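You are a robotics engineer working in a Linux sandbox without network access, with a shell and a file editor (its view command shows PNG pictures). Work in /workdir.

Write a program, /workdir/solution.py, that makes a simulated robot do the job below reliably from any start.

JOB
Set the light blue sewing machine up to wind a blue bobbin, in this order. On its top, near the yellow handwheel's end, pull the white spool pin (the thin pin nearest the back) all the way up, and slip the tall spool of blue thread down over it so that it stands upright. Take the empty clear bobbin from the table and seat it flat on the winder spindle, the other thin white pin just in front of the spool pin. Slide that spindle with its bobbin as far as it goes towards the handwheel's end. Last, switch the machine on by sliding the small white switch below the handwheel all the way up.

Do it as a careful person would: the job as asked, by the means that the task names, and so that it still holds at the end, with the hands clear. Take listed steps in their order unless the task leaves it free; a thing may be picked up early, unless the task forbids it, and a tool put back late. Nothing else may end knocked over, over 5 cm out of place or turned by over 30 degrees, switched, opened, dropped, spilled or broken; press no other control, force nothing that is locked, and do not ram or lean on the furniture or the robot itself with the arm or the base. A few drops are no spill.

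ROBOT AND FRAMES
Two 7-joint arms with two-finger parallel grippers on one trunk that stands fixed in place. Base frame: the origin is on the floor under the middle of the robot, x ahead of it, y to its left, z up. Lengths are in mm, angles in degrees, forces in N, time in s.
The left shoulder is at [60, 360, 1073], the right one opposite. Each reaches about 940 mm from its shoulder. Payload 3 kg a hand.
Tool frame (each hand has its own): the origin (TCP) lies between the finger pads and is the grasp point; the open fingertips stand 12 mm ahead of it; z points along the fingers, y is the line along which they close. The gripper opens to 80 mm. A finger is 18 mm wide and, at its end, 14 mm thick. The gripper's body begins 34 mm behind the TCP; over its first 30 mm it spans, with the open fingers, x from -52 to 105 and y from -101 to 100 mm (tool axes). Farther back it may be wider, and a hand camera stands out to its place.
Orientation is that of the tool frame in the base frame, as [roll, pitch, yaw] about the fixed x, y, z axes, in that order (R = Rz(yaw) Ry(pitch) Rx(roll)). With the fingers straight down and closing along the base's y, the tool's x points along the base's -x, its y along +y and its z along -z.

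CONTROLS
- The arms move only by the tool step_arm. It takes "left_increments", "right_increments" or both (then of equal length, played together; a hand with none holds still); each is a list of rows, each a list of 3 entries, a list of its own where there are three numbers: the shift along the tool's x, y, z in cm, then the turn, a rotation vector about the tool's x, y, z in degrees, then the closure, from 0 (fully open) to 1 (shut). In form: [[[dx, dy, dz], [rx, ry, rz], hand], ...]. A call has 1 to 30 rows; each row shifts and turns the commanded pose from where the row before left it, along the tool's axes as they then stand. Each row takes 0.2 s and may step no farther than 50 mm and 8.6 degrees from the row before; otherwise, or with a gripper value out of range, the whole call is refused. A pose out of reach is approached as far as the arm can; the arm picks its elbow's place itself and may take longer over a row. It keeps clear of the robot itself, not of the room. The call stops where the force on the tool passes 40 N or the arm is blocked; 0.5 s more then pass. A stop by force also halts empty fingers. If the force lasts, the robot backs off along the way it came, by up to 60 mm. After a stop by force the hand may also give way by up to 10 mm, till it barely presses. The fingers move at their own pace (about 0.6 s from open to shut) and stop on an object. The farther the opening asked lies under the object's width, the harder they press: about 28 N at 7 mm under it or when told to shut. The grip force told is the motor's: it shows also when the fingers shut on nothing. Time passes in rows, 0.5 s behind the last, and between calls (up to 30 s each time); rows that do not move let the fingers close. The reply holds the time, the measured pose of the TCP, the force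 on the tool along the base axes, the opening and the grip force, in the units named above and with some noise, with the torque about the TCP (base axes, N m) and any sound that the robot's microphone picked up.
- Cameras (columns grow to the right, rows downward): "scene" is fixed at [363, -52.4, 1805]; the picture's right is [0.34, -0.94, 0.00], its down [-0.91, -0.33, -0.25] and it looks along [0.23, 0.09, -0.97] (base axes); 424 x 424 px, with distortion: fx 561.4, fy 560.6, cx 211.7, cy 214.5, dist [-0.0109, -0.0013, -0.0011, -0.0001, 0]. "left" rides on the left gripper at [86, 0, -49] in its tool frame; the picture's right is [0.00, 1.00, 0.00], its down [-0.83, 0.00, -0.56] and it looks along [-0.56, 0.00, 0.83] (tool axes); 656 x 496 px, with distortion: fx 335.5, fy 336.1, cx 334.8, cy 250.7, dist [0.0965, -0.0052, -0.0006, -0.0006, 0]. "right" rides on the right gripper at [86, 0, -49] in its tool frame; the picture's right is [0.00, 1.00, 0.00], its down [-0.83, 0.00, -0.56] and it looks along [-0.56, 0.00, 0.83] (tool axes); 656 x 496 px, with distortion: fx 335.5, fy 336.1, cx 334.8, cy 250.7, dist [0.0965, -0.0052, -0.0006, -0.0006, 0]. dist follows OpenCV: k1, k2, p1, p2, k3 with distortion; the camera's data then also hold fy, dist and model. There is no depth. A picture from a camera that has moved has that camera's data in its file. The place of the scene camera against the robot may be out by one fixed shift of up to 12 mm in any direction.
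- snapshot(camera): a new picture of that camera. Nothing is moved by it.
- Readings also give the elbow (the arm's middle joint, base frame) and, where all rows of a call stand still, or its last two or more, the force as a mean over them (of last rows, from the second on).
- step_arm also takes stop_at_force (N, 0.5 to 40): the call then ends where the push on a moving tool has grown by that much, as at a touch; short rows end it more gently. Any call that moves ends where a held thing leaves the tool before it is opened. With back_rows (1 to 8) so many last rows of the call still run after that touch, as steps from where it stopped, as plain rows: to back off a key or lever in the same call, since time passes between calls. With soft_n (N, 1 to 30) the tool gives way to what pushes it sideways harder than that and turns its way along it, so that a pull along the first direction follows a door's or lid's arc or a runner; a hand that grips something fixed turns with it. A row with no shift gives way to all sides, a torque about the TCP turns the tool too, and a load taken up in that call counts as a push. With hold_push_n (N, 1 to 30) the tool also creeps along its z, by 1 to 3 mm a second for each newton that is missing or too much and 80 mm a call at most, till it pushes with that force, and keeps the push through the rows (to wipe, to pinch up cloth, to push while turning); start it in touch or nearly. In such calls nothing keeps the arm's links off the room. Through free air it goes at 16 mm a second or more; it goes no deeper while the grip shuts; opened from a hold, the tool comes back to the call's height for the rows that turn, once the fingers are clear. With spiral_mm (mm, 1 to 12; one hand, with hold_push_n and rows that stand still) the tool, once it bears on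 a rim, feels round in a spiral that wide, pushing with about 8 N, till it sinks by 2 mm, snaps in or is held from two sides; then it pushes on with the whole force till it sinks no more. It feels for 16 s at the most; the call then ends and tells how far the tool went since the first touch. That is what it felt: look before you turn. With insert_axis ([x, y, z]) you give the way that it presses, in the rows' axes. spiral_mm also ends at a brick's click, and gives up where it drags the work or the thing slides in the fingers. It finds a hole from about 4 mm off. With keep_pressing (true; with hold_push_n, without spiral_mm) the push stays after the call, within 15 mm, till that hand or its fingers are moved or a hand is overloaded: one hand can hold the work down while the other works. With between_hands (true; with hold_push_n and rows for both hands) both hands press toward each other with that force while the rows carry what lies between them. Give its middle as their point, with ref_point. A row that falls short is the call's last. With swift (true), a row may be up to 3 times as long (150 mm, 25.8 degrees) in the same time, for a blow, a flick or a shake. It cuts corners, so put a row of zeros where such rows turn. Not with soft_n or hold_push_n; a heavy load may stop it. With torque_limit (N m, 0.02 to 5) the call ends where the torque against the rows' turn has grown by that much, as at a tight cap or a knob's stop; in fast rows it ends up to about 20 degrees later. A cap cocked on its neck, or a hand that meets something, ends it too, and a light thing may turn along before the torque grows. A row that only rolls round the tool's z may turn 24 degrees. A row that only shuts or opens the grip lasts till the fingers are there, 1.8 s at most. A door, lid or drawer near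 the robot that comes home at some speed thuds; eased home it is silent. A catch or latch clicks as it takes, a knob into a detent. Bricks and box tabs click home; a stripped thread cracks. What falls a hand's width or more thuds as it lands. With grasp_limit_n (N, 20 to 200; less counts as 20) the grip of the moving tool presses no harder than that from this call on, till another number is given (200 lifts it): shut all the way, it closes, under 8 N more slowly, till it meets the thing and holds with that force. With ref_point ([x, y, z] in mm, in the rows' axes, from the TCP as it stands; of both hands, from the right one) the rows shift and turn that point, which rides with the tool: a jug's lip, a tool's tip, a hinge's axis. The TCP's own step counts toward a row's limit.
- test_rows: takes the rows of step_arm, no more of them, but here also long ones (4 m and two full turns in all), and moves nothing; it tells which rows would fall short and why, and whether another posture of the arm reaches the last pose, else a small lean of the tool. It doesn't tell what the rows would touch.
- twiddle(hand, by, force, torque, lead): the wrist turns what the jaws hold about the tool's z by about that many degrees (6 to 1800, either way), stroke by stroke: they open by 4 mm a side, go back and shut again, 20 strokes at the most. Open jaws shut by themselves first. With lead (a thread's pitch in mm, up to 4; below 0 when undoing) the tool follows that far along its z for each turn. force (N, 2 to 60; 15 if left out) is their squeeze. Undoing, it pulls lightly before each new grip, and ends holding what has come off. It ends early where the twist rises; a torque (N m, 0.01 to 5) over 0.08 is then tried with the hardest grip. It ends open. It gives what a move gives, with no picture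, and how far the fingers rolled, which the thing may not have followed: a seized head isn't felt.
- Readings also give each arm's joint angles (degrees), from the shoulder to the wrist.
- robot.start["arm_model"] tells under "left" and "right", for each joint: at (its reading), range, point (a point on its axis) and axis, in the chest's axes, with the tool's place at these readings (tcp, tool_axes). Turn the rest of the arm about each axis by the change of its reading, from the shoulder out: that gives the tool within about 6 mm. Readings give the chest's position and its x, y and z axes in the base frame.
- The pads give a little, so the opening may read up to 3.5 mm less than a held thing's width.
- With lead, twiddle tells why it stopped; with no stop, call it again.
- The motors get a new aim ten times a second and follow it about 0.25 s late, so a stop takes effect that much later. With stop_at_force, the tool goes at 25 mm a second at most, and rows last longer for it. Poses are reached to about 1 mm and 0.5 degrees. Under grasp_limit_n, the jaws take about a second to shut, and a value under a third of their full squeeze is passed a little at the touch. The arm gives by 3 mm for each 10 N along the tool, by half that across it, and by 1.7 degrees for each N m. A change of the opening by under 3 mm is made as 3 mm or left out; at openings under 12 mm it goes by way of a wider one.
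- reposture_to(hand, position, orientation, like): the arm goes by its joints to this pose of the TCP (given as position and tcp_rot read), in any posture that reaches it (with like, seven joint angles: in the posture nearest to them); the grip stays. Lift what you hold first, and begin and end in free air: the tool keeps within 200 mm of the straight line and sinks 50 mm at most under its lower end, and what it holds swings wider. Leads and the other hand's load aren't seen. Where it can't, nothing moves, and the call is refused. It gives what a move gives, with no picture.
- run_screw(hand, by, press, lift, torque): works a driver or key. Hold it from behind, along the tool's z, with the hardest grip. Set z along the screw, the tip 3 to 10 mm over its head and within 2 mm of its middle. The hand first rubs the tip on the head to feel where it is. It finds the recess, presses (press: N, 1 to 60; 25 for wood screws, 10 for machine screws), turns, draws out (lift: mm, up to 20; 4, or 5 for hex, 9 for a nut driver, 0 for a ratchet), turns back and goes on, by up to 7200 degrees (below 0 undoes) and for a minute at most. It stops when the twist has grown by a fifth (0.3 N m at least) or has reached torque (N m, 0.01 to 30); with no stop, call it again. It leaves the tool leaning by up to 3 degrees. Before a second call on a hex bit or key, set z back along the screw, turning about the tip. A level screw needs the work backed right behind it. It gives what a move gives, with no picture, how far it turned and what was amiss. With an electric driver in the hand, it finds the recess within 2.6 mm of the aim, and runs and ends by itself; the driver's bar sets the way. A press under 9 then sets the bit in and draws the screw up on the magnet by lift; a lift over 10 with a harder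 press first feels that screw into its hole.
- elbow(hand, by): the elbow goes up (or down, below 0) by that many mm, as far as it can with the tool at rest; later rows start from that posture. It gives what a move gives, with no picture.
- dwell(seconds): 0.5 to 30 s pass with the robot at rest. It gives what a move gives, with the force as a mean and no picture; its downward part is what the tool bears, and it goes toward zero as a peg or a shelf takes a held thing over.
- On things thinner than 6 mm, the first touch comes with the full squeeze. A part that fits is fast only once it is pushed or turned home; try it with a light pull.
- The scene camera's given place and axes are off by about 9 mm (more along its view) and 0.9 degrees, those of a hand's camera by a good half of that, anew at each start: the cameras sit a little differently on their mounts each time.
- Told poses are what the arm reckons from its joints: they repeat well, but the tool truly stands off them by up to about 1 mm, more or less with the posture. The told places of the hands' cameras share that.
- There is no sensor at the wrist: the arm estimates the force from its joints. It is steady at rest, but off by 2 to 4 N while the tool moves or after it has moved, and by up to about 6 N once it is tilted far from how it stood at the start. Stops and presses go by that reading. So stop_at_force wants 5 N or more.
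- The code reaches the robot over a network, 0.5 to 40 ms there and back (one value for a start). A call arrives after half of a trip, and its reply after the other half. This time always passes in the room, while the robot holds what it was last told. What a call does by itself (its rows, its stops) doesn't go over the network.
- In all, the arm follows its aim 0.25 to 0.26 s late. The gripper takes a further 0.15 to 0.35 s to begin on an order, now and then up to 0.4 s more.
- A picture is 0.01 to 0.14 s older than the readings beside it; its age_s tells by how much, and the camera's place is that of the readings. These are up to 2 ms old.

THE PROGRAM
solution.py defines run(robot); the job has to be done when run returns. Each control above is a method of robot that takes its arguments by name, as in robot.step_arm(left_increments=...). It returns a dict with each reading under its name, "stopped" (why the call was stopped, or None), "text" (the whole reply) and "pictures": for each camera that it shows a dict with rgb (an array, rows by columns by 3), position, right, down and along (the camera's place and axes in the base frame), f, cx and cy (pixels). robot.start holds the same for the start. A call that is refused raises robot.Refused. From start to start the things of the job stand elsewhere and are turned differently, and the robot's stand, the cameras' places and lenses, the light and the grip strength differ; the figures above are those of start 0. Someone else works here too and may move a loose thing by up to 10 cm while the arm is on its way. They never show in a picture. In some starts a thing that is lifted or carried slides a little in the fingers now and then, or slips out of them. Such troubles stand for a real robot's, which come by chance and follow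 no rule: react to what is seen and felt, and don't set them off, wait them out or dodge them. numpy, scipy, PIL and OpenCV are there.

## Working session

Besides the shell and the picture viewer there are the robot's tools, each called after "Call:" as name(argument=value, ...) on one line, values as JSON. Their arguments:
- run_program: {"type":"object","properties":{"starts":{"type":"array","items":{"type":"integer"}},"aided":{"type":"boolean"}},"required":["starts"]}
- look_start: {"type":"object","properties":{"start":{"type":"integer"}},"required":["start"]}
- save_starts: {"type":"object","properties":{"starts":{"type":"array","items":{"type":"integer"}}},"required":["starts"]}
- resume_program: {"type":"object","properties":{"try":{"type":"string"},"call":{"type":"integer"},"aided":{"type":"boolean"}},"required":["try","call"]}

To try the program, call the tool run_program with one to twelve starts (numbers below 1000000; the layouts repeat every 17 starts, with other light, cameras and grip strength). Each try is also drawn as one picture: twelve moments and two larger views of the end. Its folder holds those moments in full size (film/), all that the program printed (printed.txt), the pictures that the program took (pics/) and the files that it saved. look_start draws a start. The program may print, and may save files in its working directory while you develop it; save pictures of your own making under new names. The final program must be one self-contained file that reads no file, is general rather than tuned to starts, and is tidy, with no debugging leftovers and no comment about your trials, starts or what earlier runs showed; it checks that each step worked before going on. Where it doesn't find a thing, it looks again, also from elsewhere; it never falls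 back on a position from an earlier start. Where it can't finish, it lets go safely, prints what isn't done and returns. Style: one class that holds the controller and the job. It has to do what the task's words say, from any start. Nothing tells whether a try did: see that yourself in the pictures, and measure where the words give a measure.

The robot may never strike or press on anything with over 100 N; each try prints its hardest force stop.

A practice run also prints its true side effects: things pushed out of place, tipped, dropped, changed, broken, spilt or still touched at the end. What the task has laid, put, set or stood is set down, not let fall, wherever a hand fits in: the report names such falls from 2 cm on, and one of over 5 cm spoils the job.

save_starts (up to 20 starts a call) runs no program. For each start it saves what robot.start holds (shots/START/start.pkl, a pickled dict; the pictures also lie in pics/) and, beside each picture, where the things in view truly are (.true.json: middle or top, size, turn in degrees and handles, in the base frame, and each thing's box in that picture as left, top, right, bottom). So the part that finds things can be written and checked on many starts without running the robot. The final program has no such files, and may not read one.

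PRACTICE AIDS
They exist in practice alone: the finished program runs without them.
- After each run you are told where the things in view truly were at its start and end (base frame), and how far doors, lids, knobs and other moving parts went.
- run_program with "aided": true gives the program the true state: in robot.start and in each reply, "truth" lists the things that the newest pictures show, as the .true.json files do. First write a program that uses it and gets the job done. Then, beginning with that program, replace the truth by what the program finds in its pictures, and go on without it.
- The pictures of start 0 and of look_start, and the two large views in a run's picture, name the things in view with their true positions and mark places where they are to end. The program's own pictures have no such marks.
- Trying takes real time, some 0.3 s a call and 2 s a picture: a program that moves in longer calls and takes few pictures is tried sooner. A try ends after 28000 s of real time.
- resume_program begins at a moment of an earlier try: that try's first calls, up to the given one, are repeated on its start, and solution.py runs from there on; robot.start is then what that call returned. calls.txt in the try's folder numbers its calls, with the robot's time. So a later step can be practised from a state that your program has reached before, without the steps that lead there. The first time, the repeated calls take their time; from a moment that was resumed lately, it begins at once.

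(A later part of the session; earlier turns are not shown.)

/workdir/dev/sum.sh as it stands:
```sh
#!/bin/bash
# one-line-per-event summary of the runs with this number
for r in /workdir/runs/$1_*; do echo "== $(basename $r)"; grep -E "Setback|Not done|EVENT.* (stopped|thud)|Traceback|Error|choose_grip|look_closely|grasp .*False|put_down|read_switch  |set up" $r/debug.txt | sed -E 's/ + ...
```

Call:
run_program(starts=[0,1,2,3,5,6,8,9])

```text
start 0: the program ran to its end; ended at 324 s after 205 calls; force stops 0; side effects: spool red was pushed out of place; spool blue was dropped, not set down; bobbin empty was dropped, not set down; power switch was not taken as far as it goes; picture: runs/018_start0/film.png
truly, at the start (base frame, mm): spool pin middle [650.0, -117.0, 978.0], slid to -0.0 (shut 0.0, open 32.0); thread spool middle [645.0, 151.0, 772.0], turned 108.0 degrees; spool pin seat top [650.0, -117.0, 986.0], turned -180.0 degrees; empty bobbin middle [745.0, 207.0, 756.0], turned 53.0 degrees; winder spindle seat top [630.0, -94.0, 990.0], turned -180.0 degrees; power switch middle [587.0, -59.0, 853.0], slid to -0.0 (shut 0.0, open 10.0); winder spindle middle [630.0, -94.0, 995.0], turned to -0.0 degrees (shut 0.0, open 360.0); handwheel middle [580.0, -87.0, 940.0], turned to -0.0 degrees (shut 0.0, open 360.0); stitch dial middle [726.0, -30.0, 947.0], turned to 40.0 degrees (shut 0.0, open 280.0); sewing machine middle [727.0, -87.0, 875.0], turned -180.0 degrees; power plug middle [580.0, -107.0, 802.0], turned -90.0 degrees; pedal plug middle [582.0, -65.0, 809.0], turned -90.0 degrees; reverse lever middle [645.0, -37.0, 851.0], slid to -0.0 (shut 0.0, open 12.0); tension dial middle [783.0, -46.0, 954.0], turned to 80.0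 degrees (shut 0.0, open 160.0); presser foot lever middle [799.0, -159.0, 885.0], turned to -0.0 degrees (shut 0.0, open 55.0); thread spool middle [575.0, 190.0, 772.0], turned 180.0 degrees
truly, at the end (base frame, mm): spool pin middle [650.0, -117.0, 1010.0], slid to 32.0 (shut 0.0, open 32.0); thread spool middle [650.0, -117.0, 1008.0], turned -177.0 degrees; spool pin seat top [650.0, -117.0, 986.0], turned -180.0 degrees; empty bobbin middle [630.0, -93.0, 996.0], turned -5.0 degrees; winder spindle seat top [630.0, -94.0, 990.0], turned -180.0 degrees; power switch middle [587.0, -59.0, 853.0], slid to -0.0 (shut 0.0, open 10.0); winder spindle middle [630.0, -94.0, 995.0], turned to -4.7 degrees (shut 0.0, open 360.0); handwheel middle [580.0, -87.0, 940.0], turned to 0.0 degrees (shut 0.0, open 360.0); button dish middle [340.0, 390.0, 760.0], turned -180.0 degrees; denim patch middle [527.0, 347.0, 751.0], its own corners [[599.0, 418.0, 751.0], [482.0, 433.0, 753.0], [458.0, 277.0, 751.0], [575.0, 263.0, 751.0]], 100% lying open
truly, parts that move: spool pin slides from 0 (shut) to 32 (open) mm: -0 at the start, -0 to 32 on the way, 32 at the end; power switch slides from 0 (shut) to 10 (open) mm: -0 at the start, -0 to -0 on the way, -0 at the end; winder spindle turns from 0 (shut) to 360 (open) degrees: -0 at the start, -5.3 to -0 on the way, -4.7 at the end; handwheel turns from 0 (shut) to 360 (open) degrees: -0 at the start, -0 to -0 on the way, 0 at the end; stitch dial turns from 0 (shut) to 280 (open) degrees: 40 at the start, 40 to 40 on the way, 40 at the end; reverse lever slides from 0 (shut) to 12 (open) mm: -0 at the start, -0 to -0 on the way, -0 at the end; tension dial turns from 0 (shut) to 160 (open) degrees: 80 at the start, 80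 to 80 on the way, 80 at the end; presser foot lever turns from 0 (shut) to 55 (open) degrees: -0 at the start, -0 to -0 on the way, -0 at the end
66 Setback: the blue spool slipped out
152 Setback: the empty bobbin slipped out

start 1: the program ran to its end; ended at 363 s after 222 calls; force stops 0; side effects: spool blue tipped; spool blue was dropped, not set down; bobbin empty was dropped, not set down; power switch was not taken as far as it goes; picture: runs/018_start1/film.png
truly, at the start (base frame, mm): spool pin middle [650.0, -217.0, 978.0], slid to -0.0 (shut 0.0, open 32.0); thread spool middle [638.0, 41.0, 772.0], turned -25.0 degrees; spool pin seat top [650.0, -217.0, 986.0], turned -180.0 degrees; empty bobbin middle [746.0, 101.0, 756.0], turned 38.0 degrees; winder spindle seat top [630.0, -194.0, 990.0], turned -180.0 degrees; power switch middle [587.0, -159.0, 853.0], slid to -0.0 (shut 0.0, open 10.0); winder spindle middle [630.0, -194.0, 995.0], turned to -0.0 degrees (shut 0.0, open 360.0); handwheel middle [580.0, -187.0, 940.0], turned to -0.0 degrees (shut 0.0, open 360.0); stitch dial middle [726.0, -130.0, 947.0], turned to 40.0 degrees (shut 0.0, open 280.0); sewing machine middle [727.0, -187.0, 875.0], turned -180.0 degrees; tension dial middle [783.0, -146.0, 954.0], turned to 80.0 degrees (shut 0.0, open 160.0); presser foot lever middle [799.0, -259.0, 885.0], turned to -0.0 degrees (shut 0.0, open 55.0); reverse lever middle [645.0, -137.0, 851.0], slid to -0.0 (shut 0.0, open 12.0); power plug middle [580.0, -207.0, 802.0], turned -90.0 degrees; pedal plug middle [582.0, -165.0, 809.0], turned -90.0 degrees
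truly, at the end (base frame, mm): thread spool middle [651.0, -217.0, 1008.0], turned -144.0 degrees; spool pin seat top [650.0, -217.0, 986.0], turned -180.0 degrees; empty bobbin middle [631.0, -194.0, 996.0], turned 110.0 degrees; winder spindle seat top [630.0, -194.0, 990.0], turned -180.0 degrees; power switch middle [587.0, -159.0, 853.0], slid to -0.0 (shut 0.0, open 10.0); winder spindle middle [630.0, -194.0, 995.0], turned to -9.6 degrees (shut 0.0, open 360.0); handwheel middle [580.0, -187.0, 940.0], turned to -0.0 degrees (shut 0.0, open 360.0); stitch dial middle [726.0, -130.0, 947.0], turned to 40.0 degrees (shut 0.0, open 280.0); power plug middle [580.0, -207.0, 802.0], turned -90.0 degrees; sewing machine middle [727.0, -187.0, 875.0], turned -180.0 degrees
truly, parts that move: spool pin slides from 0 (shut) to 32 (open) mm: -0 at the start, -0 to 32 on the way, 32 at the end; power switch slides from 0 (shut) to 10 (open) mm: -0 at the start, -0 to -0 on the way, -0 at the end; winder spindle turns from 0 (shut) to 360 (open) degrees: -0 at the start, -9.7 to -0 on the way, -9.6 at the end; handwheel turns from 0 (shut) to 360 (open) degrees: -0 at the start, -0 to -0 on the way, -0 at the end; stitch dial turns from 0 (shut) to 280 (open) degrees: 40 at the start, 40 to 40 on the way, 40 at the end; tension dial turns from 0 (shut) to 160 (open) degrees: 80 at the start, 80 to 80 on the way, 80 at the end; presser foot lever turns from 0 (shut) to 55 (open) degrees: -0 at the start, -0 to -0 on the way, -0 at the end; reverse lever slides from 0 (shut) to 12 (open) mm: -0 at the start, -0 to -0 on the way, -0 at the end
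66 Setback: the blue spool slipped out
179 Setback: the empty bobbin slipped out

start 2: the program ran to its end; ended at 380 s after 232 calls; force stops 0; side effects: bobbin empty was dropped, not set down; spool blue was dropped, not set down; power switch was not taken as far as it goes; picture: runs/018_start2/film.png
truly, at the start (base frame, mm): spool pin middle [650.0, -217.0, 978.0], slid to -0.0 (shut 0.0, open 32.0); thread spool middle [635.0, 50.0, 772.0], turned -180.0 degrees; spool pin seat top [650.0, -217.0, 986.0], turned -180.0 degrees; empty bobbin middle [747.0, 117.0, 756.0], turned -45.0 degrees; winder spindle seat top [630.0, -194.0, 990.0], turned -180.0 degrees; power switch middle [587.0, -159.0, 853.0], slid to -0.0 (shut 0.0, open 10.0); winder spindle middle [630.0, -194.0, 995.0], turned to -0.0 degrees (shut 0.0, open 360.0); handwheel middle [580.0, -187.0, 940.0], turned to -0.0 degrees (shut 0.0, open 360.0); stitch dial middle [726.0, -130.0, 947.0], turned to 40.0 degrees (shut 0.0, open 280.0); tension dial middle [783.0, -146.0, 954.0], turned to 80.0 degrees (shut 0.0, open 160.0); reverse lever middle [645.0, -137.0, 851.0], slid to -0.0 (shut 0.0, open 12.0); thread spool middle [575.0, 90.0, 772.0], turned 180.0 degrees; sewing machine middle [727.0, -187.0, 875.0], turned -180.0 degrees; pedal tread middle [509.0, -33.0, 772.0], turned to -0.0 degrees (shut 0.0, open 7.0)
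truly, at the end (base frame, mm): spool pin middle [650.0, -217.0, 1010.0], slid to 32.0 (shut 0.0, open 32.0); thread spool middle [651.0, -217.0, 1008.0], turned -11.0 degrees; spool pin seat top [650.0, -217.0, 986.0], turned -180.0 degrees; empty bobbin middle [630.0, -194.0, 996.0], turned -52.0 degrees; winder spindle seat top [630.0, -194.0, 990.0], turned -180.0 degrees; power switch middle [587.0, -159.0, 853.0], slid to -0.0 (shut 0.0, open 10.0); winder spindle middle [630.0, -194.0, 995.0], turned to 7.6 degrees (shut 0.0, open 360.0); handwheel middle [580.0, -187.0, 940.0], turned to -0.0 degrees (shut 0.0, open 360.0); stitch dial middle [726.0, -130.0, 947.0], turned to 40.0 degrees (shut 0.0, open 280.0); power plug middle [580.0, -207.0, 802.0], turned -90.0 degrees; sewing machine middle [727.0, -186.0, 875.0], turned -180.0 degrees
truly, parts that move: spool pin slides from 0 (shut) to 32 (open) mm: -0 at the start, -0 to 32 on the way, 32 at the end; power switch slides from 0 (shut) to 10 (open) mm: -0 at the start, -0 to -0 on the way, -0 at the end; winder spindle turns from 0 (shut) to 360 (open) degrees: -0 at the start, -1.5 to 7.7 on the way, 7.6 at the end; handwheel turns from 0 (shut) to 360 (open) degrees: -0 at the start, -0 to -0 on the way, -0 at the end; stitch dial turns from 0 (shut) to 280 (open) degrees: 40 at the start, 40 to 40 on the way, 40 at the end; tension dial turns from 0 (shut) to 160 (open) degrees: 80 at the start, 80 to 80 on the way, 80 at the end; reverse lever slides from 0 (shut) to 12 (open) mm: -0 at the start, -0 to -0 on the way, -0 at the end; pedal tread turns from 0 (shut) to 7 (open) degrees: -0 at the start, -0 to -0 on the way, -0 at the end
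65 Setback: the blue spool slipped out
164 Setback: the empty bobbin slipped out

start 3: the program ran to its end; ended at 2706 s after 725 calls; force stops 0; side effects: spool blue tipped; spool blue was dropped, not set down; power switch was not taken as far as it goes; picture: runs/018_start3/film.png
truly, at the start (base frame, mm): spool pin middle [650.0, -167.0, 978.0], slid to -0.0 (shut 0.0, open 32.0); thread spool middle [618.0, 111.0, 772.0], turned -97.0 degrees; spool pin seat top [650.0, -167.0, 986.0], turned 180.0 degrees; empty bobbin middle [768.0, 159.0, 756.0], turned -176.0 degrees; winder spindle seat top [630.0, -144.0, 990.0], turned 180.0 degrees; power switch middle [587.0, -109.0, 853.0], slid to -0.0 (shut 0.0, open 10.0); winder spindle middle [630.0, -144.0, 995.0], turned to -0.0 degrees (shut 0.0, open 360.0); handwheel middle [580.0, -137.0, 940.0], turned to -0.0 degrees (shut 0.0, open 360.0); stitch dial middle [726.0, -81.0, 947.0], turned to 40.0 degrees (shut 0.0, open 280.0); sewing machine middle [727.0, -137.0, 875.0], turned 180.0 degrees; power plug middle [580.0, -157.0, 802.0], turned -90.0 degrees; reverse lever middle [644.0, -87.0, 851.0], slid to -0.0 (shut 0.0, open 12.0); pedal plug middle [582.0, -115.0, 809.0], turned -90.0 degrees; pedal tread middle [509.0, 17.0, 772.0], turned to -0.0 degrees (shut 0.0, open 7.0); thread spool middle [575.0, 140.0, 772.0], turned 180.0 degrees; presser foot lever middle [799.0, -209.0, 885.0], turned to -0.0 degrees (shut 0.0, open 55.0)
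truly, at the end (base frame, mm): spool pin middle [650.0, -167.0, 1010.0], slid to 32.0 (shut 0.0, open 32.0); thread spool middle [856.0, -20.0, 762.0], turned 177.0 degrees; spool pin seat top [650.0, -167.0, 986.0], turned 180.0 degrees; empty bobbin middle [768.0, 159.0, 756.0], turned -176.0 degrees; winder spindle seat top [630.0, -144.0, 990.0], turned 180.0 degrees; power switch middle [587.0, -109.0, 853.0], slid to -0.0 (shut 0.0, open 10.0); winder spindle middle [630.0, -144.0, 995.0], turned to -0.0 degrees (shut 0.0, open 360.0); handwheel middle [580.0, -137.0, 940.0], turned to -0.0 degrees (shut 0.0, open 360.0); button dish middle [340.0, 340.0, 760.0], turned 180.0 degrees
truly, parts that move: spool pin slides from 0 (shut) to 32 (open) mm: -0 at the start, -0 to 32 on the way, 32 at the end; power switch slides from 0 (shut) to 10 (open) mm: -0 at the start, -0 to -0 on the way, -0 at the end; winder spindle turns from 0 (shut) to 360 (open) degrees: -0 at the start, -0 to -0 on the way, -0 at the end; handwheel turns from 0 (shut) to 360 (open) degrees: -0 at the start, -0 to -0 on the way, -0 at the end; stitch dial turns from 0 (shut) to 280 (open) degrees: 40 at the start, 40 to 40 on the way, 40 at the end; reverse lever slides from 0 (shut) to 12 (open) mm: -0 at the start, -0 to -0 on the way, -0 at the end; pedal tread turns from 0 (shut) to 7 (open) degrees: -0 at the start, -0 to -0 on the way, -0 at the end; presser foot lever turns from 0 (shut) to 55 (open) degrees: -0 at the start, -0 to -0 on the way, -0 at the end
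72 Setback: the blue spool slipped out
193 Setback: the blue spool wasn't found within reach
306 Setback: the blue spool wasn't found within reach
443 Setback: the blue spool wasn't found within reach
581 Setback: the blue spool wasn't found within reach
723 Setback: the blue spool wasn't found within reach
725 Not done: the spool isn't on its pin; the bobbin isn't on the spindle; the spindle isn't slid over; the machine isn't switched on

start 5: the program ran to its end; ended at 482 s after 260 calls; force stops 0; side effects: spool blue tipped; bobbin empty was dropped, not set down; spool blue was dropped, not set down; power switch was not taken as far as it goes; picture: runs/018_start5/film.png
truly, at the start (base frame, mm): spool pin middle [700.0, -167.0, 978.0], slid to -0.0 (shut 0.0, open 32.0); thread spool middle [671.0, 109.0, 772.0], turned -144.0 degrees; spool pin seat top [700.0, -167.0, 986.0], turned -180.0 degrees; empty bobbin middle [799.0, 128.0, 756.0], turned 141.0 degrees; winder spindle seat top [680.0, -144.0, 990.0], turned -180.0 degrees; power switch middle [637.0, -109.0, 853.0], slid to -0.0 (shut 0.0, open 10.0); winder spindle middle [680.0, -144.0, 995.0], turned to -0.0 degrees (shut 0.0, open 360.0); stitch dial middle [776.0, -80.0, 947.0], turned to 40.0 degrees (shut 0.0, open 280.0); tension dial middle [833.0, -96.0, 954.0], turned to 80.0 degrees (shut 0.0, open 160.0); handwheel middle [630.0, -137.0, 940.0], turned to -0.0 degrees (shut 0.0, open 360.0); reverse lever middle [695.0, -87.0, 851.0], slid to -0.0 (shut 0.0, open 12.0); thread spool middle [625.0, 140.0, 772.0], turned 180.0 degrees; sewing machine middle [777.0, -137.0, 875.0], turned -180.0 degrees; thread spool middle [750.0, 75.0, 772.0], turned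 -180.0 degrees; pedal tread middle [559.0, 17.0, 772.0], turned to -0.0 degrees (shut 0.0, open 7.0); pedal plug middle [632.0, -115.0, 809.0], turned -90.0 degrees
truly, at the end (base frame, mm): spool pin middle [700.0, -167.0, 1010.0], slid to 32.0 (shut 0.0, open 32.0); thread spool middle [700.0, -167.0, 1008.0], turned 81.0 degrees; spool pin seat top [700.0, -167.0, 986.0], turned -180.0 degrees; empty bobbin middle [680.0, -144.0, 996.0], turned 175.0 degrees; winder spindle seat top [680.0, -144.0, 990.0], turned -180.0 degrees; power switch middle [637.0, -109.0, 853.0], slid to -0.0 (shut 0.0, open 10.0); winder spindle middle [680.0, -144.0, 995.0], turned to -0.3 degrees (shut 0.0, open 360.0); handwheel middle [630.0, -137.0, 940.0], turned to 0.0 degrees (shut 0.0, open 360.0); button dish middle [390.0, 340.0, 760.0], turned -180.0 degrees
truly, parts that move: spool pin slides from 0 (shut) to 32 (open) mm: -0 at the start, -0 to 32 on the way, 32 at the end; power switch slides from 0 (shut) to 10 (open) mm: -0 at the start, -0 to -0 on the way, -0 at the end; winder spindle turns from 0 (shut) to 360 (open) degrees: -0 at the start, -0.3 to -0 on the way, -0.3 at the end; stitch dial turns from 0 (shut) to 280 (open) degrees: 40 at the start, 40 to 40 on the way, 40 at the end; tension dial turns from 0 (shut) to 160 (open) degrees: 80 at the start, 80 to 80 on the way, 80 at the end; handwheel turns from 0 (shut) to 360 (open) degrees: -0 at the start, -0 to -0 on the way, 0 at the end; reverse lever slides from 0 (shut) to 12 (open) mm: -0 at the start, -0 to -0 on the way, -0 at the end; pedal tread turns from 0 (shut) to 7 (open) degrees: -0 at the start, -0 to -0 on the way, -0 at the end
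72 Setback: the blue spool slipped out
177 Setback: the empty bobbin slipped out

start 6: the program ran to its end; ended at 395 s after 243 calls; force stops 0; side effects: spool blue was dropped, not set down; bobbin empty was dropped, not set down; power switch was not taken as far as it goes; picture: runs/018_start6/film.png
truly, at the start (base frame, mm): spool pin middle [650.0, -117.0, 978.0], slid to -0.0 (shut 0.0, open 32.0); thread spool middle [635.0, 150.0, 772.0], turned 180.0 degrees; spool pin seat top [650.0, -117.0, 986.0], turned 180.0 degrees; empty bobbin middle [742.0, 214.0, 756.0], turned 108.0 degrees; winder spindle seat top [630.0, -94.0, 990.0], turned 180.0 degrees; power switch middle [587.0, -59.0, 853.0], slid to -0.0 (shut 0.0, open 10.0); winder spindle middle [630.0, -94.0, 995.0], turned to -0.0 degrees (shut 0.0, open 360.0); handwheel middle [580.0, -87.0, 940.0], turned to -0.0 degrees (shut 0.0, open 360.0); sewing machine middle [727.0, -87.0, 875.0], turned 180.0 degrees; stitch dial middle [726.0, -31.0, 947.0], turned to 40.0 degrees (shut 0.0, open 280.0); presser foot lever middle [799.0, -159.0, 885.0], turned to -0.0 degrees (shut 0.0, open 55.0); power plug middle [580.0, -107.0, 802.0], turned -90.0 degrees; tension dial middle [783.0, -46.0, 954.0], turned to 80.0 degrees (shut 0.0, open 160.0); pedal plug middle [582.0, -65.0, 809.0], turned -90.0 degrees; reverse lever middle [644.0, -37.0, 851.0], slid to -0.0 (shut 0.0, open 12.0)
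truly, at the end (base frame, mm): spool pin middle [650.0, -117.0, 1010.0], slid to 32.0 (shut 0.0, open 32.0); thread spool middle [650.0, -118.0, 1008.0], turned -111.0 degrees; spool pin seat top [650.0, -117.0, 986.0], turned 180.0 degrees; empty bobbin middle [630.0, -94.0, 996.0], turned -97.0 degrees; winder spindle seat top [630.0, -94.0, 990.0], turned 180.0 degrees; power switch middle [587.0, -59.0, 853.0], slid to -0.0 (shut 0.0, open 10.0); winder spindle middle [630.0, -94.0, 995.0], turned to -6.5 degrees (shut 0.0, open 360.0); handwheel middle [580.0, -87.0, 940.0], turned to 0.0 degrees (shut 0.0, open 360.0); button dish middle [340.0, 390.0, 760.0], turned 180.0 degrees
truly, parts that move: spool pin slides from 0 (shut) to 32 (open) mm: -0 at the start, -0 to 32 on the way, 32 at the end; power switch slides from 0 (shut) to 10 (open) mm: -0 at the start, -0 to -0 on the way, -0 at the end; winder spindle turns from 0 (shut) to 360 (open) degrees: -0 at the start, -6.5 to -0 on the way, -6.5 at the end; handwheel turns from 0 (shut) to 360 (open) degrees: -0 at the start, -0 to -0 on the way, 0 at the end; stitch dial turns from 0 (shut) to 280 (open) degrees: 40 at the start, 40 to 40 on the way, 40 at the end; presser foot lever turns from 0 (shut) to 55 (open) degrees: -0 at the start, -0 to -0 on the way, -0 at the end; tension dial turns from 0 (shut) to 160 (open) degrees: 80 at the start, 80 to 80 on the way, 80 at the end; reverse lever slides from 0 (shut) to 12 (open) mm: -0 at the start, -0 to -0 on the way, -0 at the end
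65 Setback: the blue spool slipped out
177 Setback: the empty bobbin slipped out

start 8: the program ran to its end; ended at 3795 s after 1752 calls; force stops 0; side effects: bobbin red tipped; bobbin red was pushed out of place; bead jar was pushed out of place; bobbin blue was pushed out of place; bobbin empty was dropped, not set down; spool blue was dropped, not set down; picture: runs/018_start8/film.png
truly, at the start (base frame, mm): spool pin middle [650.0, -117.0, 978.0], slid to -0.0 (shut 0.0, open 32.0); thread spool middle [635.0, 150.0, 772.0], turned 180.0 degrees; spool pin seat top [650.0, -117.0, 986.0], turned 180.0 degrees; empty bobbin middle [765.0, 199.0, 756.0], turned 158.0 degrees; winder spindle seat top [630.0, -94.0, 990.0], turned 180.0 degrees; power switch middle [587.0, -59.0, 853.0], slid to -0.0 (shut 0.0, open 10.0); winder spindle middle [630.0, -94.0, 995.0], turned to -0.0 degrees (shut 0.0, open 360.0); handwheel middle [580.0, -87.0, 940.0], turned to -0.0 degrees (shut 0.0, open 360.0); stitch dial middle [726.0, -31.0, 947.0], turned to 40.0 degrees (shut 0.0, open 280.0); tension dial middle [783.0, -46.0, 954.0], turned to 80.0 degrees (shut 0.0, open 160.0); thread spool middle [575.0, 190.0, 772.0], turned 180.0 degrees; sewing machine middle [727.0, -87.0, 875.0], turned 180.0 degrees; presser foot lever middle [799.0, -159.0, 885.0], turned to -0.0 degrees (shut 0.0, open 55.0); reverse lever middle [644.0, -37.0, 851.0], slid to -0.0 (shut 0.0, open 12.0)
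truly, at the end (base frame, mm): spool pin middle [650.0, -117.0, 1010.0], slid to 32.0 (shut 0.0, open 32.0); thread spool middle [650.0, -118.0, 1008.0], turned 115.0 degrees; spool pin seat top [650.0, -117.0, 986.0], turned 180.0 degrees; empty bobbin middle [1062.0, -46.0, 760.0], turned -55.0 degrees; winder spindle seat top [630.0, -94.0, 990.0], turned 180.0 degrees; power switch middle [587.0, -59.0, 853.0], slid to -0.0 (shut 0.0, open 10.0); winder spindle middle [630.0, -94.0, 995.0], turned to -0.0 degrees (shut 0.0, open 360.0); handwheel middle [580.0, -87.0, 940.0], turned to 0.0 degrees (shut 0.0, open 360.0); button dish middle [340.0, 390.0, 760.0], turned 180.0 degrees; denim patch middle [527.0, 346.0, 751.0], its own corners [[599.0, 418.0, 751.0], [482.0, 432.0, 753.0], [458.0, 277.0, 751.0], [575.0, 262.0, 751.0]], 100% lying open
truly, parts that move: spool pin slides from 0 (shut) to 32 (open) mm: -0 at the start, -0 to 32 on the way, 32 at the end; power switch slides from 0 (shut) to 10 (open) mm: -0 at the start, -0 to -0 on the way, -0 at the end; winder spindle turns from 0 (shut) to 360 (open) degrees: -0 at the start, -0 to -0 on the way, -0 at the end; handwheel turns from 0 (shut) to 360 (open) degrees: -0 at the start, -0 to -0 on the way, 0 at the end; stitch dial turns from 0 (shut) to 280 (open) degrees: 40 at the start, 40 to 40 on the way, 40 at the end; tension dial turns from 0 (shut) to 160 (open) degrees: 80 at the start, 80 to 80 on the way, 80 at the end; presser foot lever turns from 0 (shut) to 55 (open) degrees: -0 at the start, -0 to -0 on the way, -0 at the end; reverse lever slides from 0 (shut) to 12 (open) mm: -0 at the start, -0 to -0 on the way, -0 at the end
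65 Setback: the blue spool slipped out
180 Setback: the empty bobbin slipped out
564 Setback: the left arm can't reach its aim
1058 Setback: the empty bobbin wasn't found within reach
1185 Setback: the fingers didn't close on the empty bobbin
1311 Setback: the fingers didn't close on the empty bobbin
1750 Setback: the left arm can't reach its aim
1752 Not done: the bobbin isn't on the spindle; the spindle isn't slid over; the machine isn't switched on

start 9: the program ran to its end; ended at 469 s after 264 calls; force stops 0; side effects: bobbin empty was dropped, not set down; spool blue was dropped, not set down; power switch was not taken as far as it goes; picture: runs/018_start9/film.png
truly, at the start (base frame, mm): spool pin middle [650.0, -167.0, 978.0], slid to -0.0 (shut 0.0, open 32.0); thread spool middle [635.0, 100.0, 772.0], turned -180.0 degrees; spool pin seat top [650.0, -167.0, 986.0], turned -180.0 degrees; empty bobbin middle [767.0, 130.0, 756.0], turned -74.0 degrees; winder spindle seat top [630.0, -144.0, 990.0], turned -180.0 degrees; power switch middle [587.0, -109.0, 853.0], slid to -0.0 (shut 0.0, open 10.0); winder spindle middle [630.0, -144.0, 995.0], turned to -0.0 degrees (shut 0.0, open 360.0); handwheel middle [580.0, -137.0, 940.0], turned to -0.0 degrees (shut 0.0, open 360.0); stitch dial middle [726.0, -80.0, 947.0], turned to 40.0 degrees (shut 0.0, open 280.0); tension dial middle [783.0, -96.0, 954.0], turned to 80.0 degrees (shut 0.0, open 160.0); reverse lever middle [645.0, -87.0, 851.0], slid to -0.0 (shut 0.0, open 12.0); thread spool middle [575.0, 140.0, 772.0], turned 180.0 degrees; thread spool middle [700.0, 75.0, 772.0], turned -180.0 degrees; sewing machine middle [727.0, -137.0, 875.0], turned -180.0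 degrees; power plug middle [580.0, -157.0, 802.0], turned -90.0 degrees; wound bobbin middle [770.0, 90.0, 756.0], turned -180.0 degrees
truly, at the end (base frame, mm): spool pin middle [650.0, -167.0, 1010.0], slid to 32.0 (shut 0.0, open 32.0); thread spool middle [649.0, -167.0, 1008.0], turned 94.0 degrees; spool pin seat top [650.0, -167.0, 986.0], turned -180.0 degrees; empty bobbin middle [629.0, -144.0, 996.0], turned 43.0 degrees; winder spindle seat top [630.0, -144.0, 990.0], turned -180.0 degrees; power switch middle [587.0, -109.0, 853.0], slid to -0.0 (shut 0.0, open 10.0); winder spindle middle [630.0, -144.0, 995.0], turned to 8.5 degrees (shut 0.0, open 360.0); handwheel middle [580.0, -137.0, 940.0], turned to -0.0 degrees (shut 0.0, open 360.0); button dish middle [340.0, 340.0, 760.0], turned -180.0 degrees
truly, parts that move: spool pin slides from 0 (shut) to 32 (open) mm: -0 at the start, -0 to 32 on the way, 32 at the end; power switch slides from 0 (shut) to 10 (open) mm: -0 at the start, -0 to -0 on the way, -0 at the end; winder spindle turns from 0 (shut) to 360 (open) degrees: -0 at the start, -0 to 8.5 on the way, 8.5 at the end; handwheel turns from 0 (shut) to 360 (open) degrees: -0 at the start, -0 to -0 on the way, -0 at the end; stitch dial turns from 0 (shut) to 280 (open) degrees: 40 at the start, 40 to 40 on the way, 40 at the end; tension dial turns from 0 (shut) to 160 (open) degrees: 80 at the start, 80 to 80 on the way, 80 at the end; reverse lever slides from 0 (shut) to 12 (open) mm: -0 at the start, -0 to -0 on the way, -0 at the end; presser foot lever turns from 0 (shut) to 55 (open) degrees: -0 at the start, -0 to -0 on the way, -0 at the end
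65 Setback: the blue spool slipped out
205 Setback: the empty bobbin slipped out
```

```bash
cd /workdir; dev/sum.sh 018 | cut -c1-2600
```

```text
== 018_start0
48  b(646,151,772 0.85) 40 -> (h-20 t2 b0 w26) |EVENT test thud 1.3049216914754482 [ 648.1 69.8 1094.3]| 65 step_arm EVENT thud None|Setback: the blue spool slipped out|79 look_closely b(606,122,763 L169 0.86) -> b(605,121,763 L-11 0.81) |79  b(605,121,763 L-11 0.81) 40 -> (h-11 t-45 b0 w26) |94 put_down 30 |98  b(621,108,772 0.86) 100 -> (h-25 t2 b0 w26) |134  e(745,208,756 0.58) 40 -> (h-55 t10 b0 w20) |EVENT test thud 0.9253046622395174 [ 744.6 205.9 1037.5]|151 step_arm EVENT thud None|Setback: the empty bobbin slipped out|172 look_closely e(542,77,760 L67 0.66) |172  e(815,213,756 0.52) 40 -> (h-10 t0 b0 w20) |The machine is set up to wind the bobbin.|
== 018_start1
48  b(638,41,772 0.86) 40 -> (h-5 t20 b0 w26) |EVENT test thud 1.390686426055332 [ 643.8 -60.6 1093.9]| 65 step_arm EVENT thud None|Setback: the blue spool slipped out|79 look_closely b(594,68,763 L36 0.74) -> b(594,68,763 L36 0.82) |79  b(594,68,763 L36 0.82) 40 -> (h-54 t-15 b0 w44) |94 put_down -15 |105 look_closely b(540,203,764 L132 0.62) -> b(539,203,764 L-50 0.76) |105  b(539,203,764 L-50 0.76) 100 -> (h-50 t-45 b0 w26) |120 put_down 30 |124  b(614,25,773 0.84) 200 -> (h-25 t20 b0 w26) |160  e(744,100,757 0.56) 40 -> (h15 t10 b0 w20) |EVENT test thud 1.3560844477875247 [ 703.6 -4.2 1056.9]|178 step_arm EVENT thud None|Setback: the empty bobbin slipped out|189  e(647,-13,757 0.75) 40 -> (h0 t10 b0 w20) |The machine is set up to wind the bobbin.|
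== 018_start2
48  b(634,50,772 0.84) 40 -> (h-5 t20 b0 w26) |EVENT test thud 0.5652552174043419 [635.1 49.7 969.9]| 64 step_arm EVENT thud None|Setback: the blue spool slipped out|79 look_closely b(605,-64,763 L70 0.85) -> b(605,-64,762 L70 0.92) |79  b(605,-64,762 L70 0.92) 40 -> (h-110 t30 b0 w26) |95 put_down -45 |99  b(642,68,772 0.84) 100 -> (h-45 t20 b0 w26) |106 grasp b(642,68,772 0.84) (h-45 t20 b0 w26) -> False |110  b(678,-20,772 0.87) 100 -> (h-75 t20 b0 w26) |146  e(745,116,756 0.62) 40 -> (h-60 t9 b0 w20) |EVENT test thud 0.8789392086106484 [ 743.8 116.6 1025.2]|163 step_arm EVENT thud None|Setback: the empty bobbin slipped out|182 look_closely e(668,189,761 L40 0.63) |187  e(670,192,756 0.82) 40 -> (h-15 t9 b0 w20) |The machine is set up to wind the bobbin.|
== 018_start3
54  b(618,112,772 0.75) 40 -> (h-15 t10 b0 w26) |EVENT test thud 1.4777832566612643 [ 632.7 -21.3 1092.8]| 71 step_arm EVENT thud, thud None|Setback: the blue spool slipped out|81 look_closely b(855,-18,762 L89 0.67) |86 look_closely b(855,-18,762 L90 0.62) |91 look_closely b(854,-18,762 L87 0.63) |103 look_closely b(856,-18,762 L88 0.73) |144 look_closely b(550,222,762 L-1 0.46) |144  b(472,451,771 0.43) 40 -> (h15 t10 b0 w26) |149 grasp b(472,451,771 0.43) (h15 t10 b0 w26) -> False |193 look_closely b(431,514,762 L30 0.47) |193 look_closely b(852,-16,762 L77 0.43) |Setback: the blue spool wasn't found within reach|202 look_closely b(855,-18,763 L88 0.59) |207 look_closely b(852,-20,763 L78 0.64) |212 look_closely b(854,-18,763 L87 0.66) |224 look_closely b(856,-18,763 L88 0.70) |257  b(472,451,772 0.42) 40 -> (h15 t10 b0 w26) |261 grasp b(472,451,772 0.42) (h15 t10 b0 w26) -> False |306 look_closely b(431,514,763 L30 0.48) |Setback: the blue spool wasn't found within reach|320 look_closely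 b(853,-21,763 L75 0.65) |325 look_closely b(853,-20,763 L77 0.54) |337 look_closely b(856,-18,763 L88 0.72) |378 look_closely b(550,222,763 L-1 0.46) |378  b(471,449,772 0.43) 40 -> (h10 t10 b0 w26) |383 grasp b(471,449,772 0.43) (h10 t10 b0 w26) -> False |427 look_closely b(431,514,763 L30 0.46) |435 look_closely b(433,513,763 L12 0.44) |443 look_closely b(434,506,763 L5 0.42) |Setback: the blue spool wasn't found within reach|452 look_closely b(853,-17,763 L83 0.62) |457 look_closely b(853,-21,763 L77 0.60) |462 look_closely b(852,-20,763 L78 0.67) |474 look_closely b(856,-18,763 L88 0.69) |516 look_closely b(551,222,763 L-1 0.47) |516  b(472,450,772 0.44) 40 -> (h15 t10 b0 w26) |521 grasp b(472,450,772 0.44) (h15 t10 b0 w26) -> False |565 look_closely b(433,509,763 L17 0.46) |573 look_closely b(431,516,763 L29 0.41) |581 look_closely b(434,509,763 L0 0.41) |Setback: the blue spool wasn't found within reach|590 look_closely b(855,-18,763 L89 0.62) |595 look_closely b(853,-21,763 L78 0.65) |600 look_closely b(853,-18,763 L88 0.66) |612 look_closely b(856,-18,763 L88 0.75) |644  b(473,450,772 0.45) 40 -> (h10 t10 b0 w26) |648 grasp b(473,450,772 0.45) (h10 t10 b0 w26) -> False |656 look_closely b(551,222,763 L-1 0.44) |699 look_closely b(431,514,763 L34 0.45) |707 look_closely b(433,512,763 L10 0.44) |715 look_closely b(434,510,763 L2 0.42) |723 look_closely b(588,345,763 L83 0.41) |Setback: the blue spool wasn't found within reach|Not done: the spool isn't on its pin; the bobbin isn't on the spindle; the spindle isn't slid over; the machin|
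== 018_start5
54  b(671,109,772 0.77) 40 -> (h-15 t21 b0 w26) |EVENT test thud 1.2236316458147058 [ 677.4 47.1 1094.8]| 71 step_arm EVENT thud, thud None|Setback: the blue spool slipped out|102 look_closely b(605,297,763 L67 0.73) -> b(606,297,763 L67 0.78) |102  b(606,297,763 L67 0.78) 40 -> (h-113 t30 b0 w26) |119 put_down -45 |123  b(693,118,772 0.85) 100 -> (h10 t20 b0 w26) |159  e(798,128,756 0.62) 40 -> (h-85 t10 b0 w20) |EVENT test thud 0.5127928341596658 [797.3 128.3 929.2]|176 step_arm EVENT thud None|Setback: the empty bobbin slipped out|190  e(772,82,756 0.51) 40 -> (h-150 t0 b0 w20) |210 put_down 0 |222 look_closely e(764,152,760 L13 0.61) |227  e(768,153,756 0.75) 100 -> (h-50 t10 b0 w20) |The machine is set up to wind the bobbin.|
== 018_start6
48  b(634,149,772 0.87) 40 -> (h-20 t2 b0 w26) |EVENT test thud 0.4924830926390245 [635.2 149.7 947.6]| 64 step_arm EVENT thud None|Setback: the blue spool slipped out|79 look_closely b(579,164,762 L3 0.62) -> b(579,164,762 L-177 0.74) |79  b(579,164,762 L-177 0.74) 40 -> (h-87 t-15 b0 w44) |94 put_down -15 |103 look_closely b(638,103,762 L150 0.78) -> b(639,103,762 L150 0.79) |103  b(639,103,762 L150 0.79) 100 -> (h-30 t30 b0 w26) |118 put_down -45 |122  b(641,166,772 0.78) 200 -> (h-20 t2 b0 w26) |158  e(740,213,756 0.54) 40 -> (h-60 t0 b0 w20) |EVENT test thud 1.3276532020559584 [ 704.7 112.2 1056. ]|176 step_arm EVENT thud None|Setback: the empty bobbin slipped out|187  e(673,-6,756 0.75) 40 -> (h-80 t30 b8 w20) |206 put_down 30 |210  e(623,138,756 0.85) 100 -> (h-20 t5 b0 w20) |The machine is set up to wind the bobbin.|
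== 018_start8
48  b(636,150,772 0.85) 40 -> (h-20 t3 b0 w26) |EVENT test thud 0.41014899609574185 [635. 148.7 925.3]| 64 step_arm EVENT thud None|Setback: the blue spool slipped out|79 look_closely b(638,107,763 L129 0.85) -> b(638,106,763 L-51 0.87) |79  b(638,106,763 L-51 0.87) 40 -> (h-141 t-30 b0 w44) |96 put_down -30 |104 look_closely b(620,143,763 L30 0.78) -> b(620,143,763 L30 0.79) |104  b(620,143,763 L30 0.79) 100 -> (h-150 t30 b0 w26) |121 put_down -45 |125  b(643,166,772 0.82) 200 -> (h-20 t2 b0 w26) |161  e(765,199,755 0.63) 40 -> (h0 t0 b0 w20) |EVENT test thud 1.1007012327773587 [ 751.8 169.7 1056.4]|179 step_arm EVENT thud None|Setback: the empty bobbin slipped out|200 look_closely e(540,78,760 L66 0.67) |212 look_closely e(538,66,760 L59 0.64) |220 look_closely e(762,81,760 L167 0.55) -> e(762,81,760 L153 0.56) |220  e(762,81,760 L153 0.56) 40 -> (h-27 t30 b0 w20) |235 put_down -45 |249 look_closely e(537,68,760 L57 0.68) |258 look_closely e(538,79,760 L66 0.66) |272 look_closely e(520,47,760 L60 0.58) |284 look_closely e(500,61,760 L62 0.52) |300 look_closely e(524,77,760 L43 0.79) |312 look_closely e(524,66,760 L41 0.77) |330 look_closely e(537,79,760 L67 0.67) |342 look_closely e(553,80,760 L70 0.53) |347  e(437,-150,755 0.60) 100 -> (h-25 t0 b0 w20) |351 grasp e(437,-150,755 0.60) (h-25 t0 b0 w20) -> False |351  e(498,-158,755 0.58) 100 -> (h-5 t0 b0 w20) |354 grasp e(498,-158,755 0.58) (h-5 t0 b0 w20) -> False |359 look_closely e(1067,-47,760 L126 0.50) |378 look_closely e(536,40,760 L78 0.77) |390 look_closely e(430,-146,760 L130 0.64) |401 look_closely e(483,-156,760 L17 0.64) |423 look_closely e(505,688,760 L61 0.62) |430 look_closely e(336,658,760 L171 0.55) |440 look_closely e(523,55,760 L39 0.74) |447 look_closely e(585,128,760 L160 0.57) |455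 look_closely e(347,671,760 L115 0.52) |463 look_closely e(739,136,760 L158 0.51) |471 look_closely e(731,137,760 L-4 0.51) |475  e(779,130,755 0.71) 100 -> (h-25 t0 b0 w20) |480 grasp e(779,130,755 0.71) (h-25 t0 b0 w20) -> False |496 look_closely e(555,88,760 L48 0.51) |509 look_closely e(498,122,760 L40 0.55) |517 look_closely e(551,89,760 L41 0.55) |530 look_closely e(498,-140,760 L55 0.60) |530  e(557,85,755 0.50) 100 -> (h40 t0 b0 w20) |535 grasp e(557,85,755 0.50) (h40 t0 b0 w20) -> False |549 look_closely e(493,113,760 L37 0.53) |557 look_closely e(569,191,760 L48 0.50) | ! look_closely e(273,271,760 L175 0.50) the left arm can't reach its aim|Setback: the left arm can't reach its aim|583 look_closely e(540,77,760 L66 0.68) |595 look_closely e(539,66,760 L61 0.65) |609 look_closely e(504,58,760 
== 018_start9
48  b(636,100,771 0.83) 40 -> (h-20 t10 b0 w26) |EVENT test thud 0.8780291073165846 [ 637.5 99. 1058.5]| 64 step_arm EVENT thud None|Setback: the blue spool slipped out|78 look_closely b(594,5,763 L61 0.81) -> b(593,6,763 L-120 0.86) |78  b(593,6,763 L-120 0.86) 40 -> (h-30 t15 b0 w44) |93 put_down 15 |105 look_closely b(537,254,764 L129 0.67) -> b(537,254,764 L128 0.72) |105  b(537,254,764 L128 0.72) 100 -> (h-52 t30 b0 w26) |120 put_down -45 |127  b(538,245,773 0.86) 200 -> (h-70 t10 b0 w26) |163  e(767,130,757 0.58) 40 -> (h-90 t0 b0 w20) |170 grasp e(767,130,757 0.58) (h-90 t0 b0 w20) -> False |187  e(822,113,757 0.70) 40 -> (h-20 t10 b0 w20) |EVENT test thud 0.7680705809519944 [824. 113.9 997.4]|204 step_arm EVENT thud None|Setback: the empty bobbin slipped out|223 look_closely e(726,212,761 L29 0.60) |228  e(730,214,757 0.67) 40 -> (h-10 t5 b0 w20) |The machine is set up to wind the bobbin.|
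```

```bash
cd /workdir; python3 dev/show.py runs/018_start1 4 320 2 r79 r105 r126 r157 runs/018_start5 r102 r125 r156 runs/018_start6 r79 r103 r155 runs/018_start0 r79 r131 2>&1 | tail -3; grep -E "fit locate|check_pin|put_down|cross" runs/018_start1/debug.txt | sed -n 5,32p | cut -c1-120
```

```text
    raw=a[0]=='r'; p=a.lstrip('r').split(','); n=int(p[0]); v=V[n]
                                                              ~^^^
KeyError: 126
      fit locate pic 55 [638.45  40.36 772.38  -0.  ] 0.78
      fit locate pic 71 [ 657.57 -219.49 1007.78   -0.  ] 0.08
 71   94.6 check_pin  -> None on False lift 32.0 
 73   98.7 cross [622.16  72.57 940.56] 0 0 -> None  
 77  114.2 cross [593.99  67.71 853.43] 40 0 -> None  
      fit locate pic 79 [593.84  67.58 763.06   0.14] 0.82
 81  119.8 cross [593.84  67.58 844.98] -53.63 -15 -> None  
 90  136.9 cross [539.63 202.54 841.21] 40 -15 -> None  
 94  144.8 put_down -15 -> None  cpu 1.2
 96  148.5 cross [622.16  72.57 940.56] 0 0 -> None  
 99  163.2 cross [492.3  202.7  940.56] 0 0 -> None  
103  178.8 cross [539.63 203.36 853.57] -50 0 -> None  
      fit locate pic 105 [539.31 202.75 763.56  -1.99] 0.76
107  182.8 cross [539.31 202.75 846.41] -49.52 -45 -> None  
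116  198.5 cross [619.63  22.54 850.78] -20 30 -> None  
120  206.7 put_down 30 -> None  
122  209.9 cross [622.16  72.57 940.56] 0 0 -> None  
126  225.6 cross [613.68  24.97 858.5 ] -25 20 -> None  
      fit locate pic 128 [614.42  24.42 772.62  -0.  ] 0.77
      fit locate pic 131 [614.64  24.38 772.47  -0.  ] 0.79
139  243.0 cross [ 649.75 -217.48 1094.3 ] -34.94 20 -> None  
      fit locate pic 156 [ 650.38 -217.43 1009.01   -0.  ] 0.73
156  265.6 check_pin  -> None on True lift 32.0 
158  269.6 cross [621.74  72.7  940.96] 0 0 -> None  
162  275.6 cross [744.45 100.47 845.32] 15 10 -> None  
      fit locate pic 164 [745.54 100.47 756.59   0.  ] 0.74
      fit locate pic 167 [745.48 100.66 756.31   0.  ] 0.83
187  311.1 cross [621.74  72.7  940.96] 0 0 -> None  
```

View /workdir/dev/a.png

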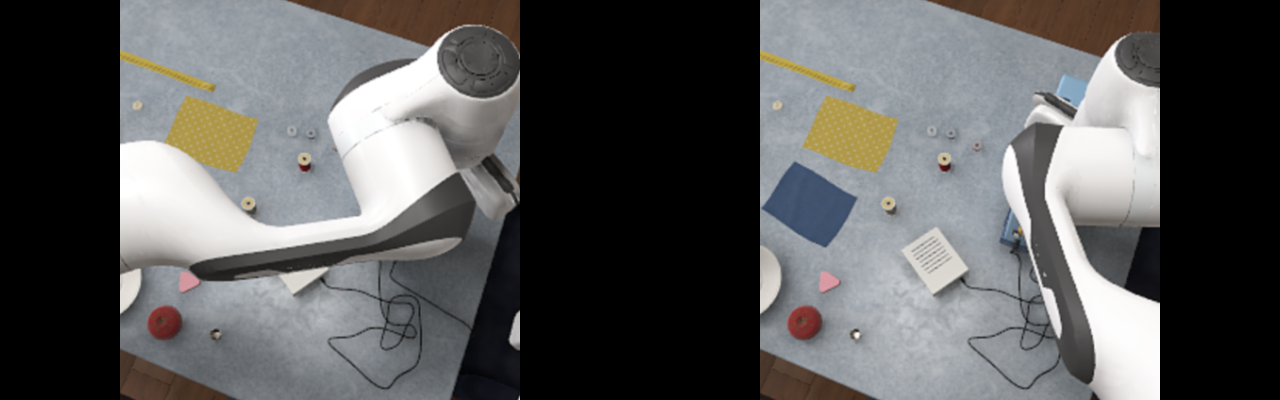

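```bash
cd /workdir; for s in 5 6 0; do grep -E "fit locate" runs/018_start$s/debug.txt | awk '{printf "%s ", $4}'; echo; done; python3 dev/show.py runs/018_start1 4 320 2 r79 r105 r128 r156 runs/018_start5 r102 r127 r155 runs/018_start6 r79 r103 r126 runs/018_start0 r79 r102 2>&1 | tail -3
```

```text
58 61 77 102 127 130 155 163 166 195 198 218 222 231 234 
52 55 71 79 103 126 129 154 162 165 191 194 214 217 
52 55 71 79 102 105 130 138 141 166 172 176 179 
```

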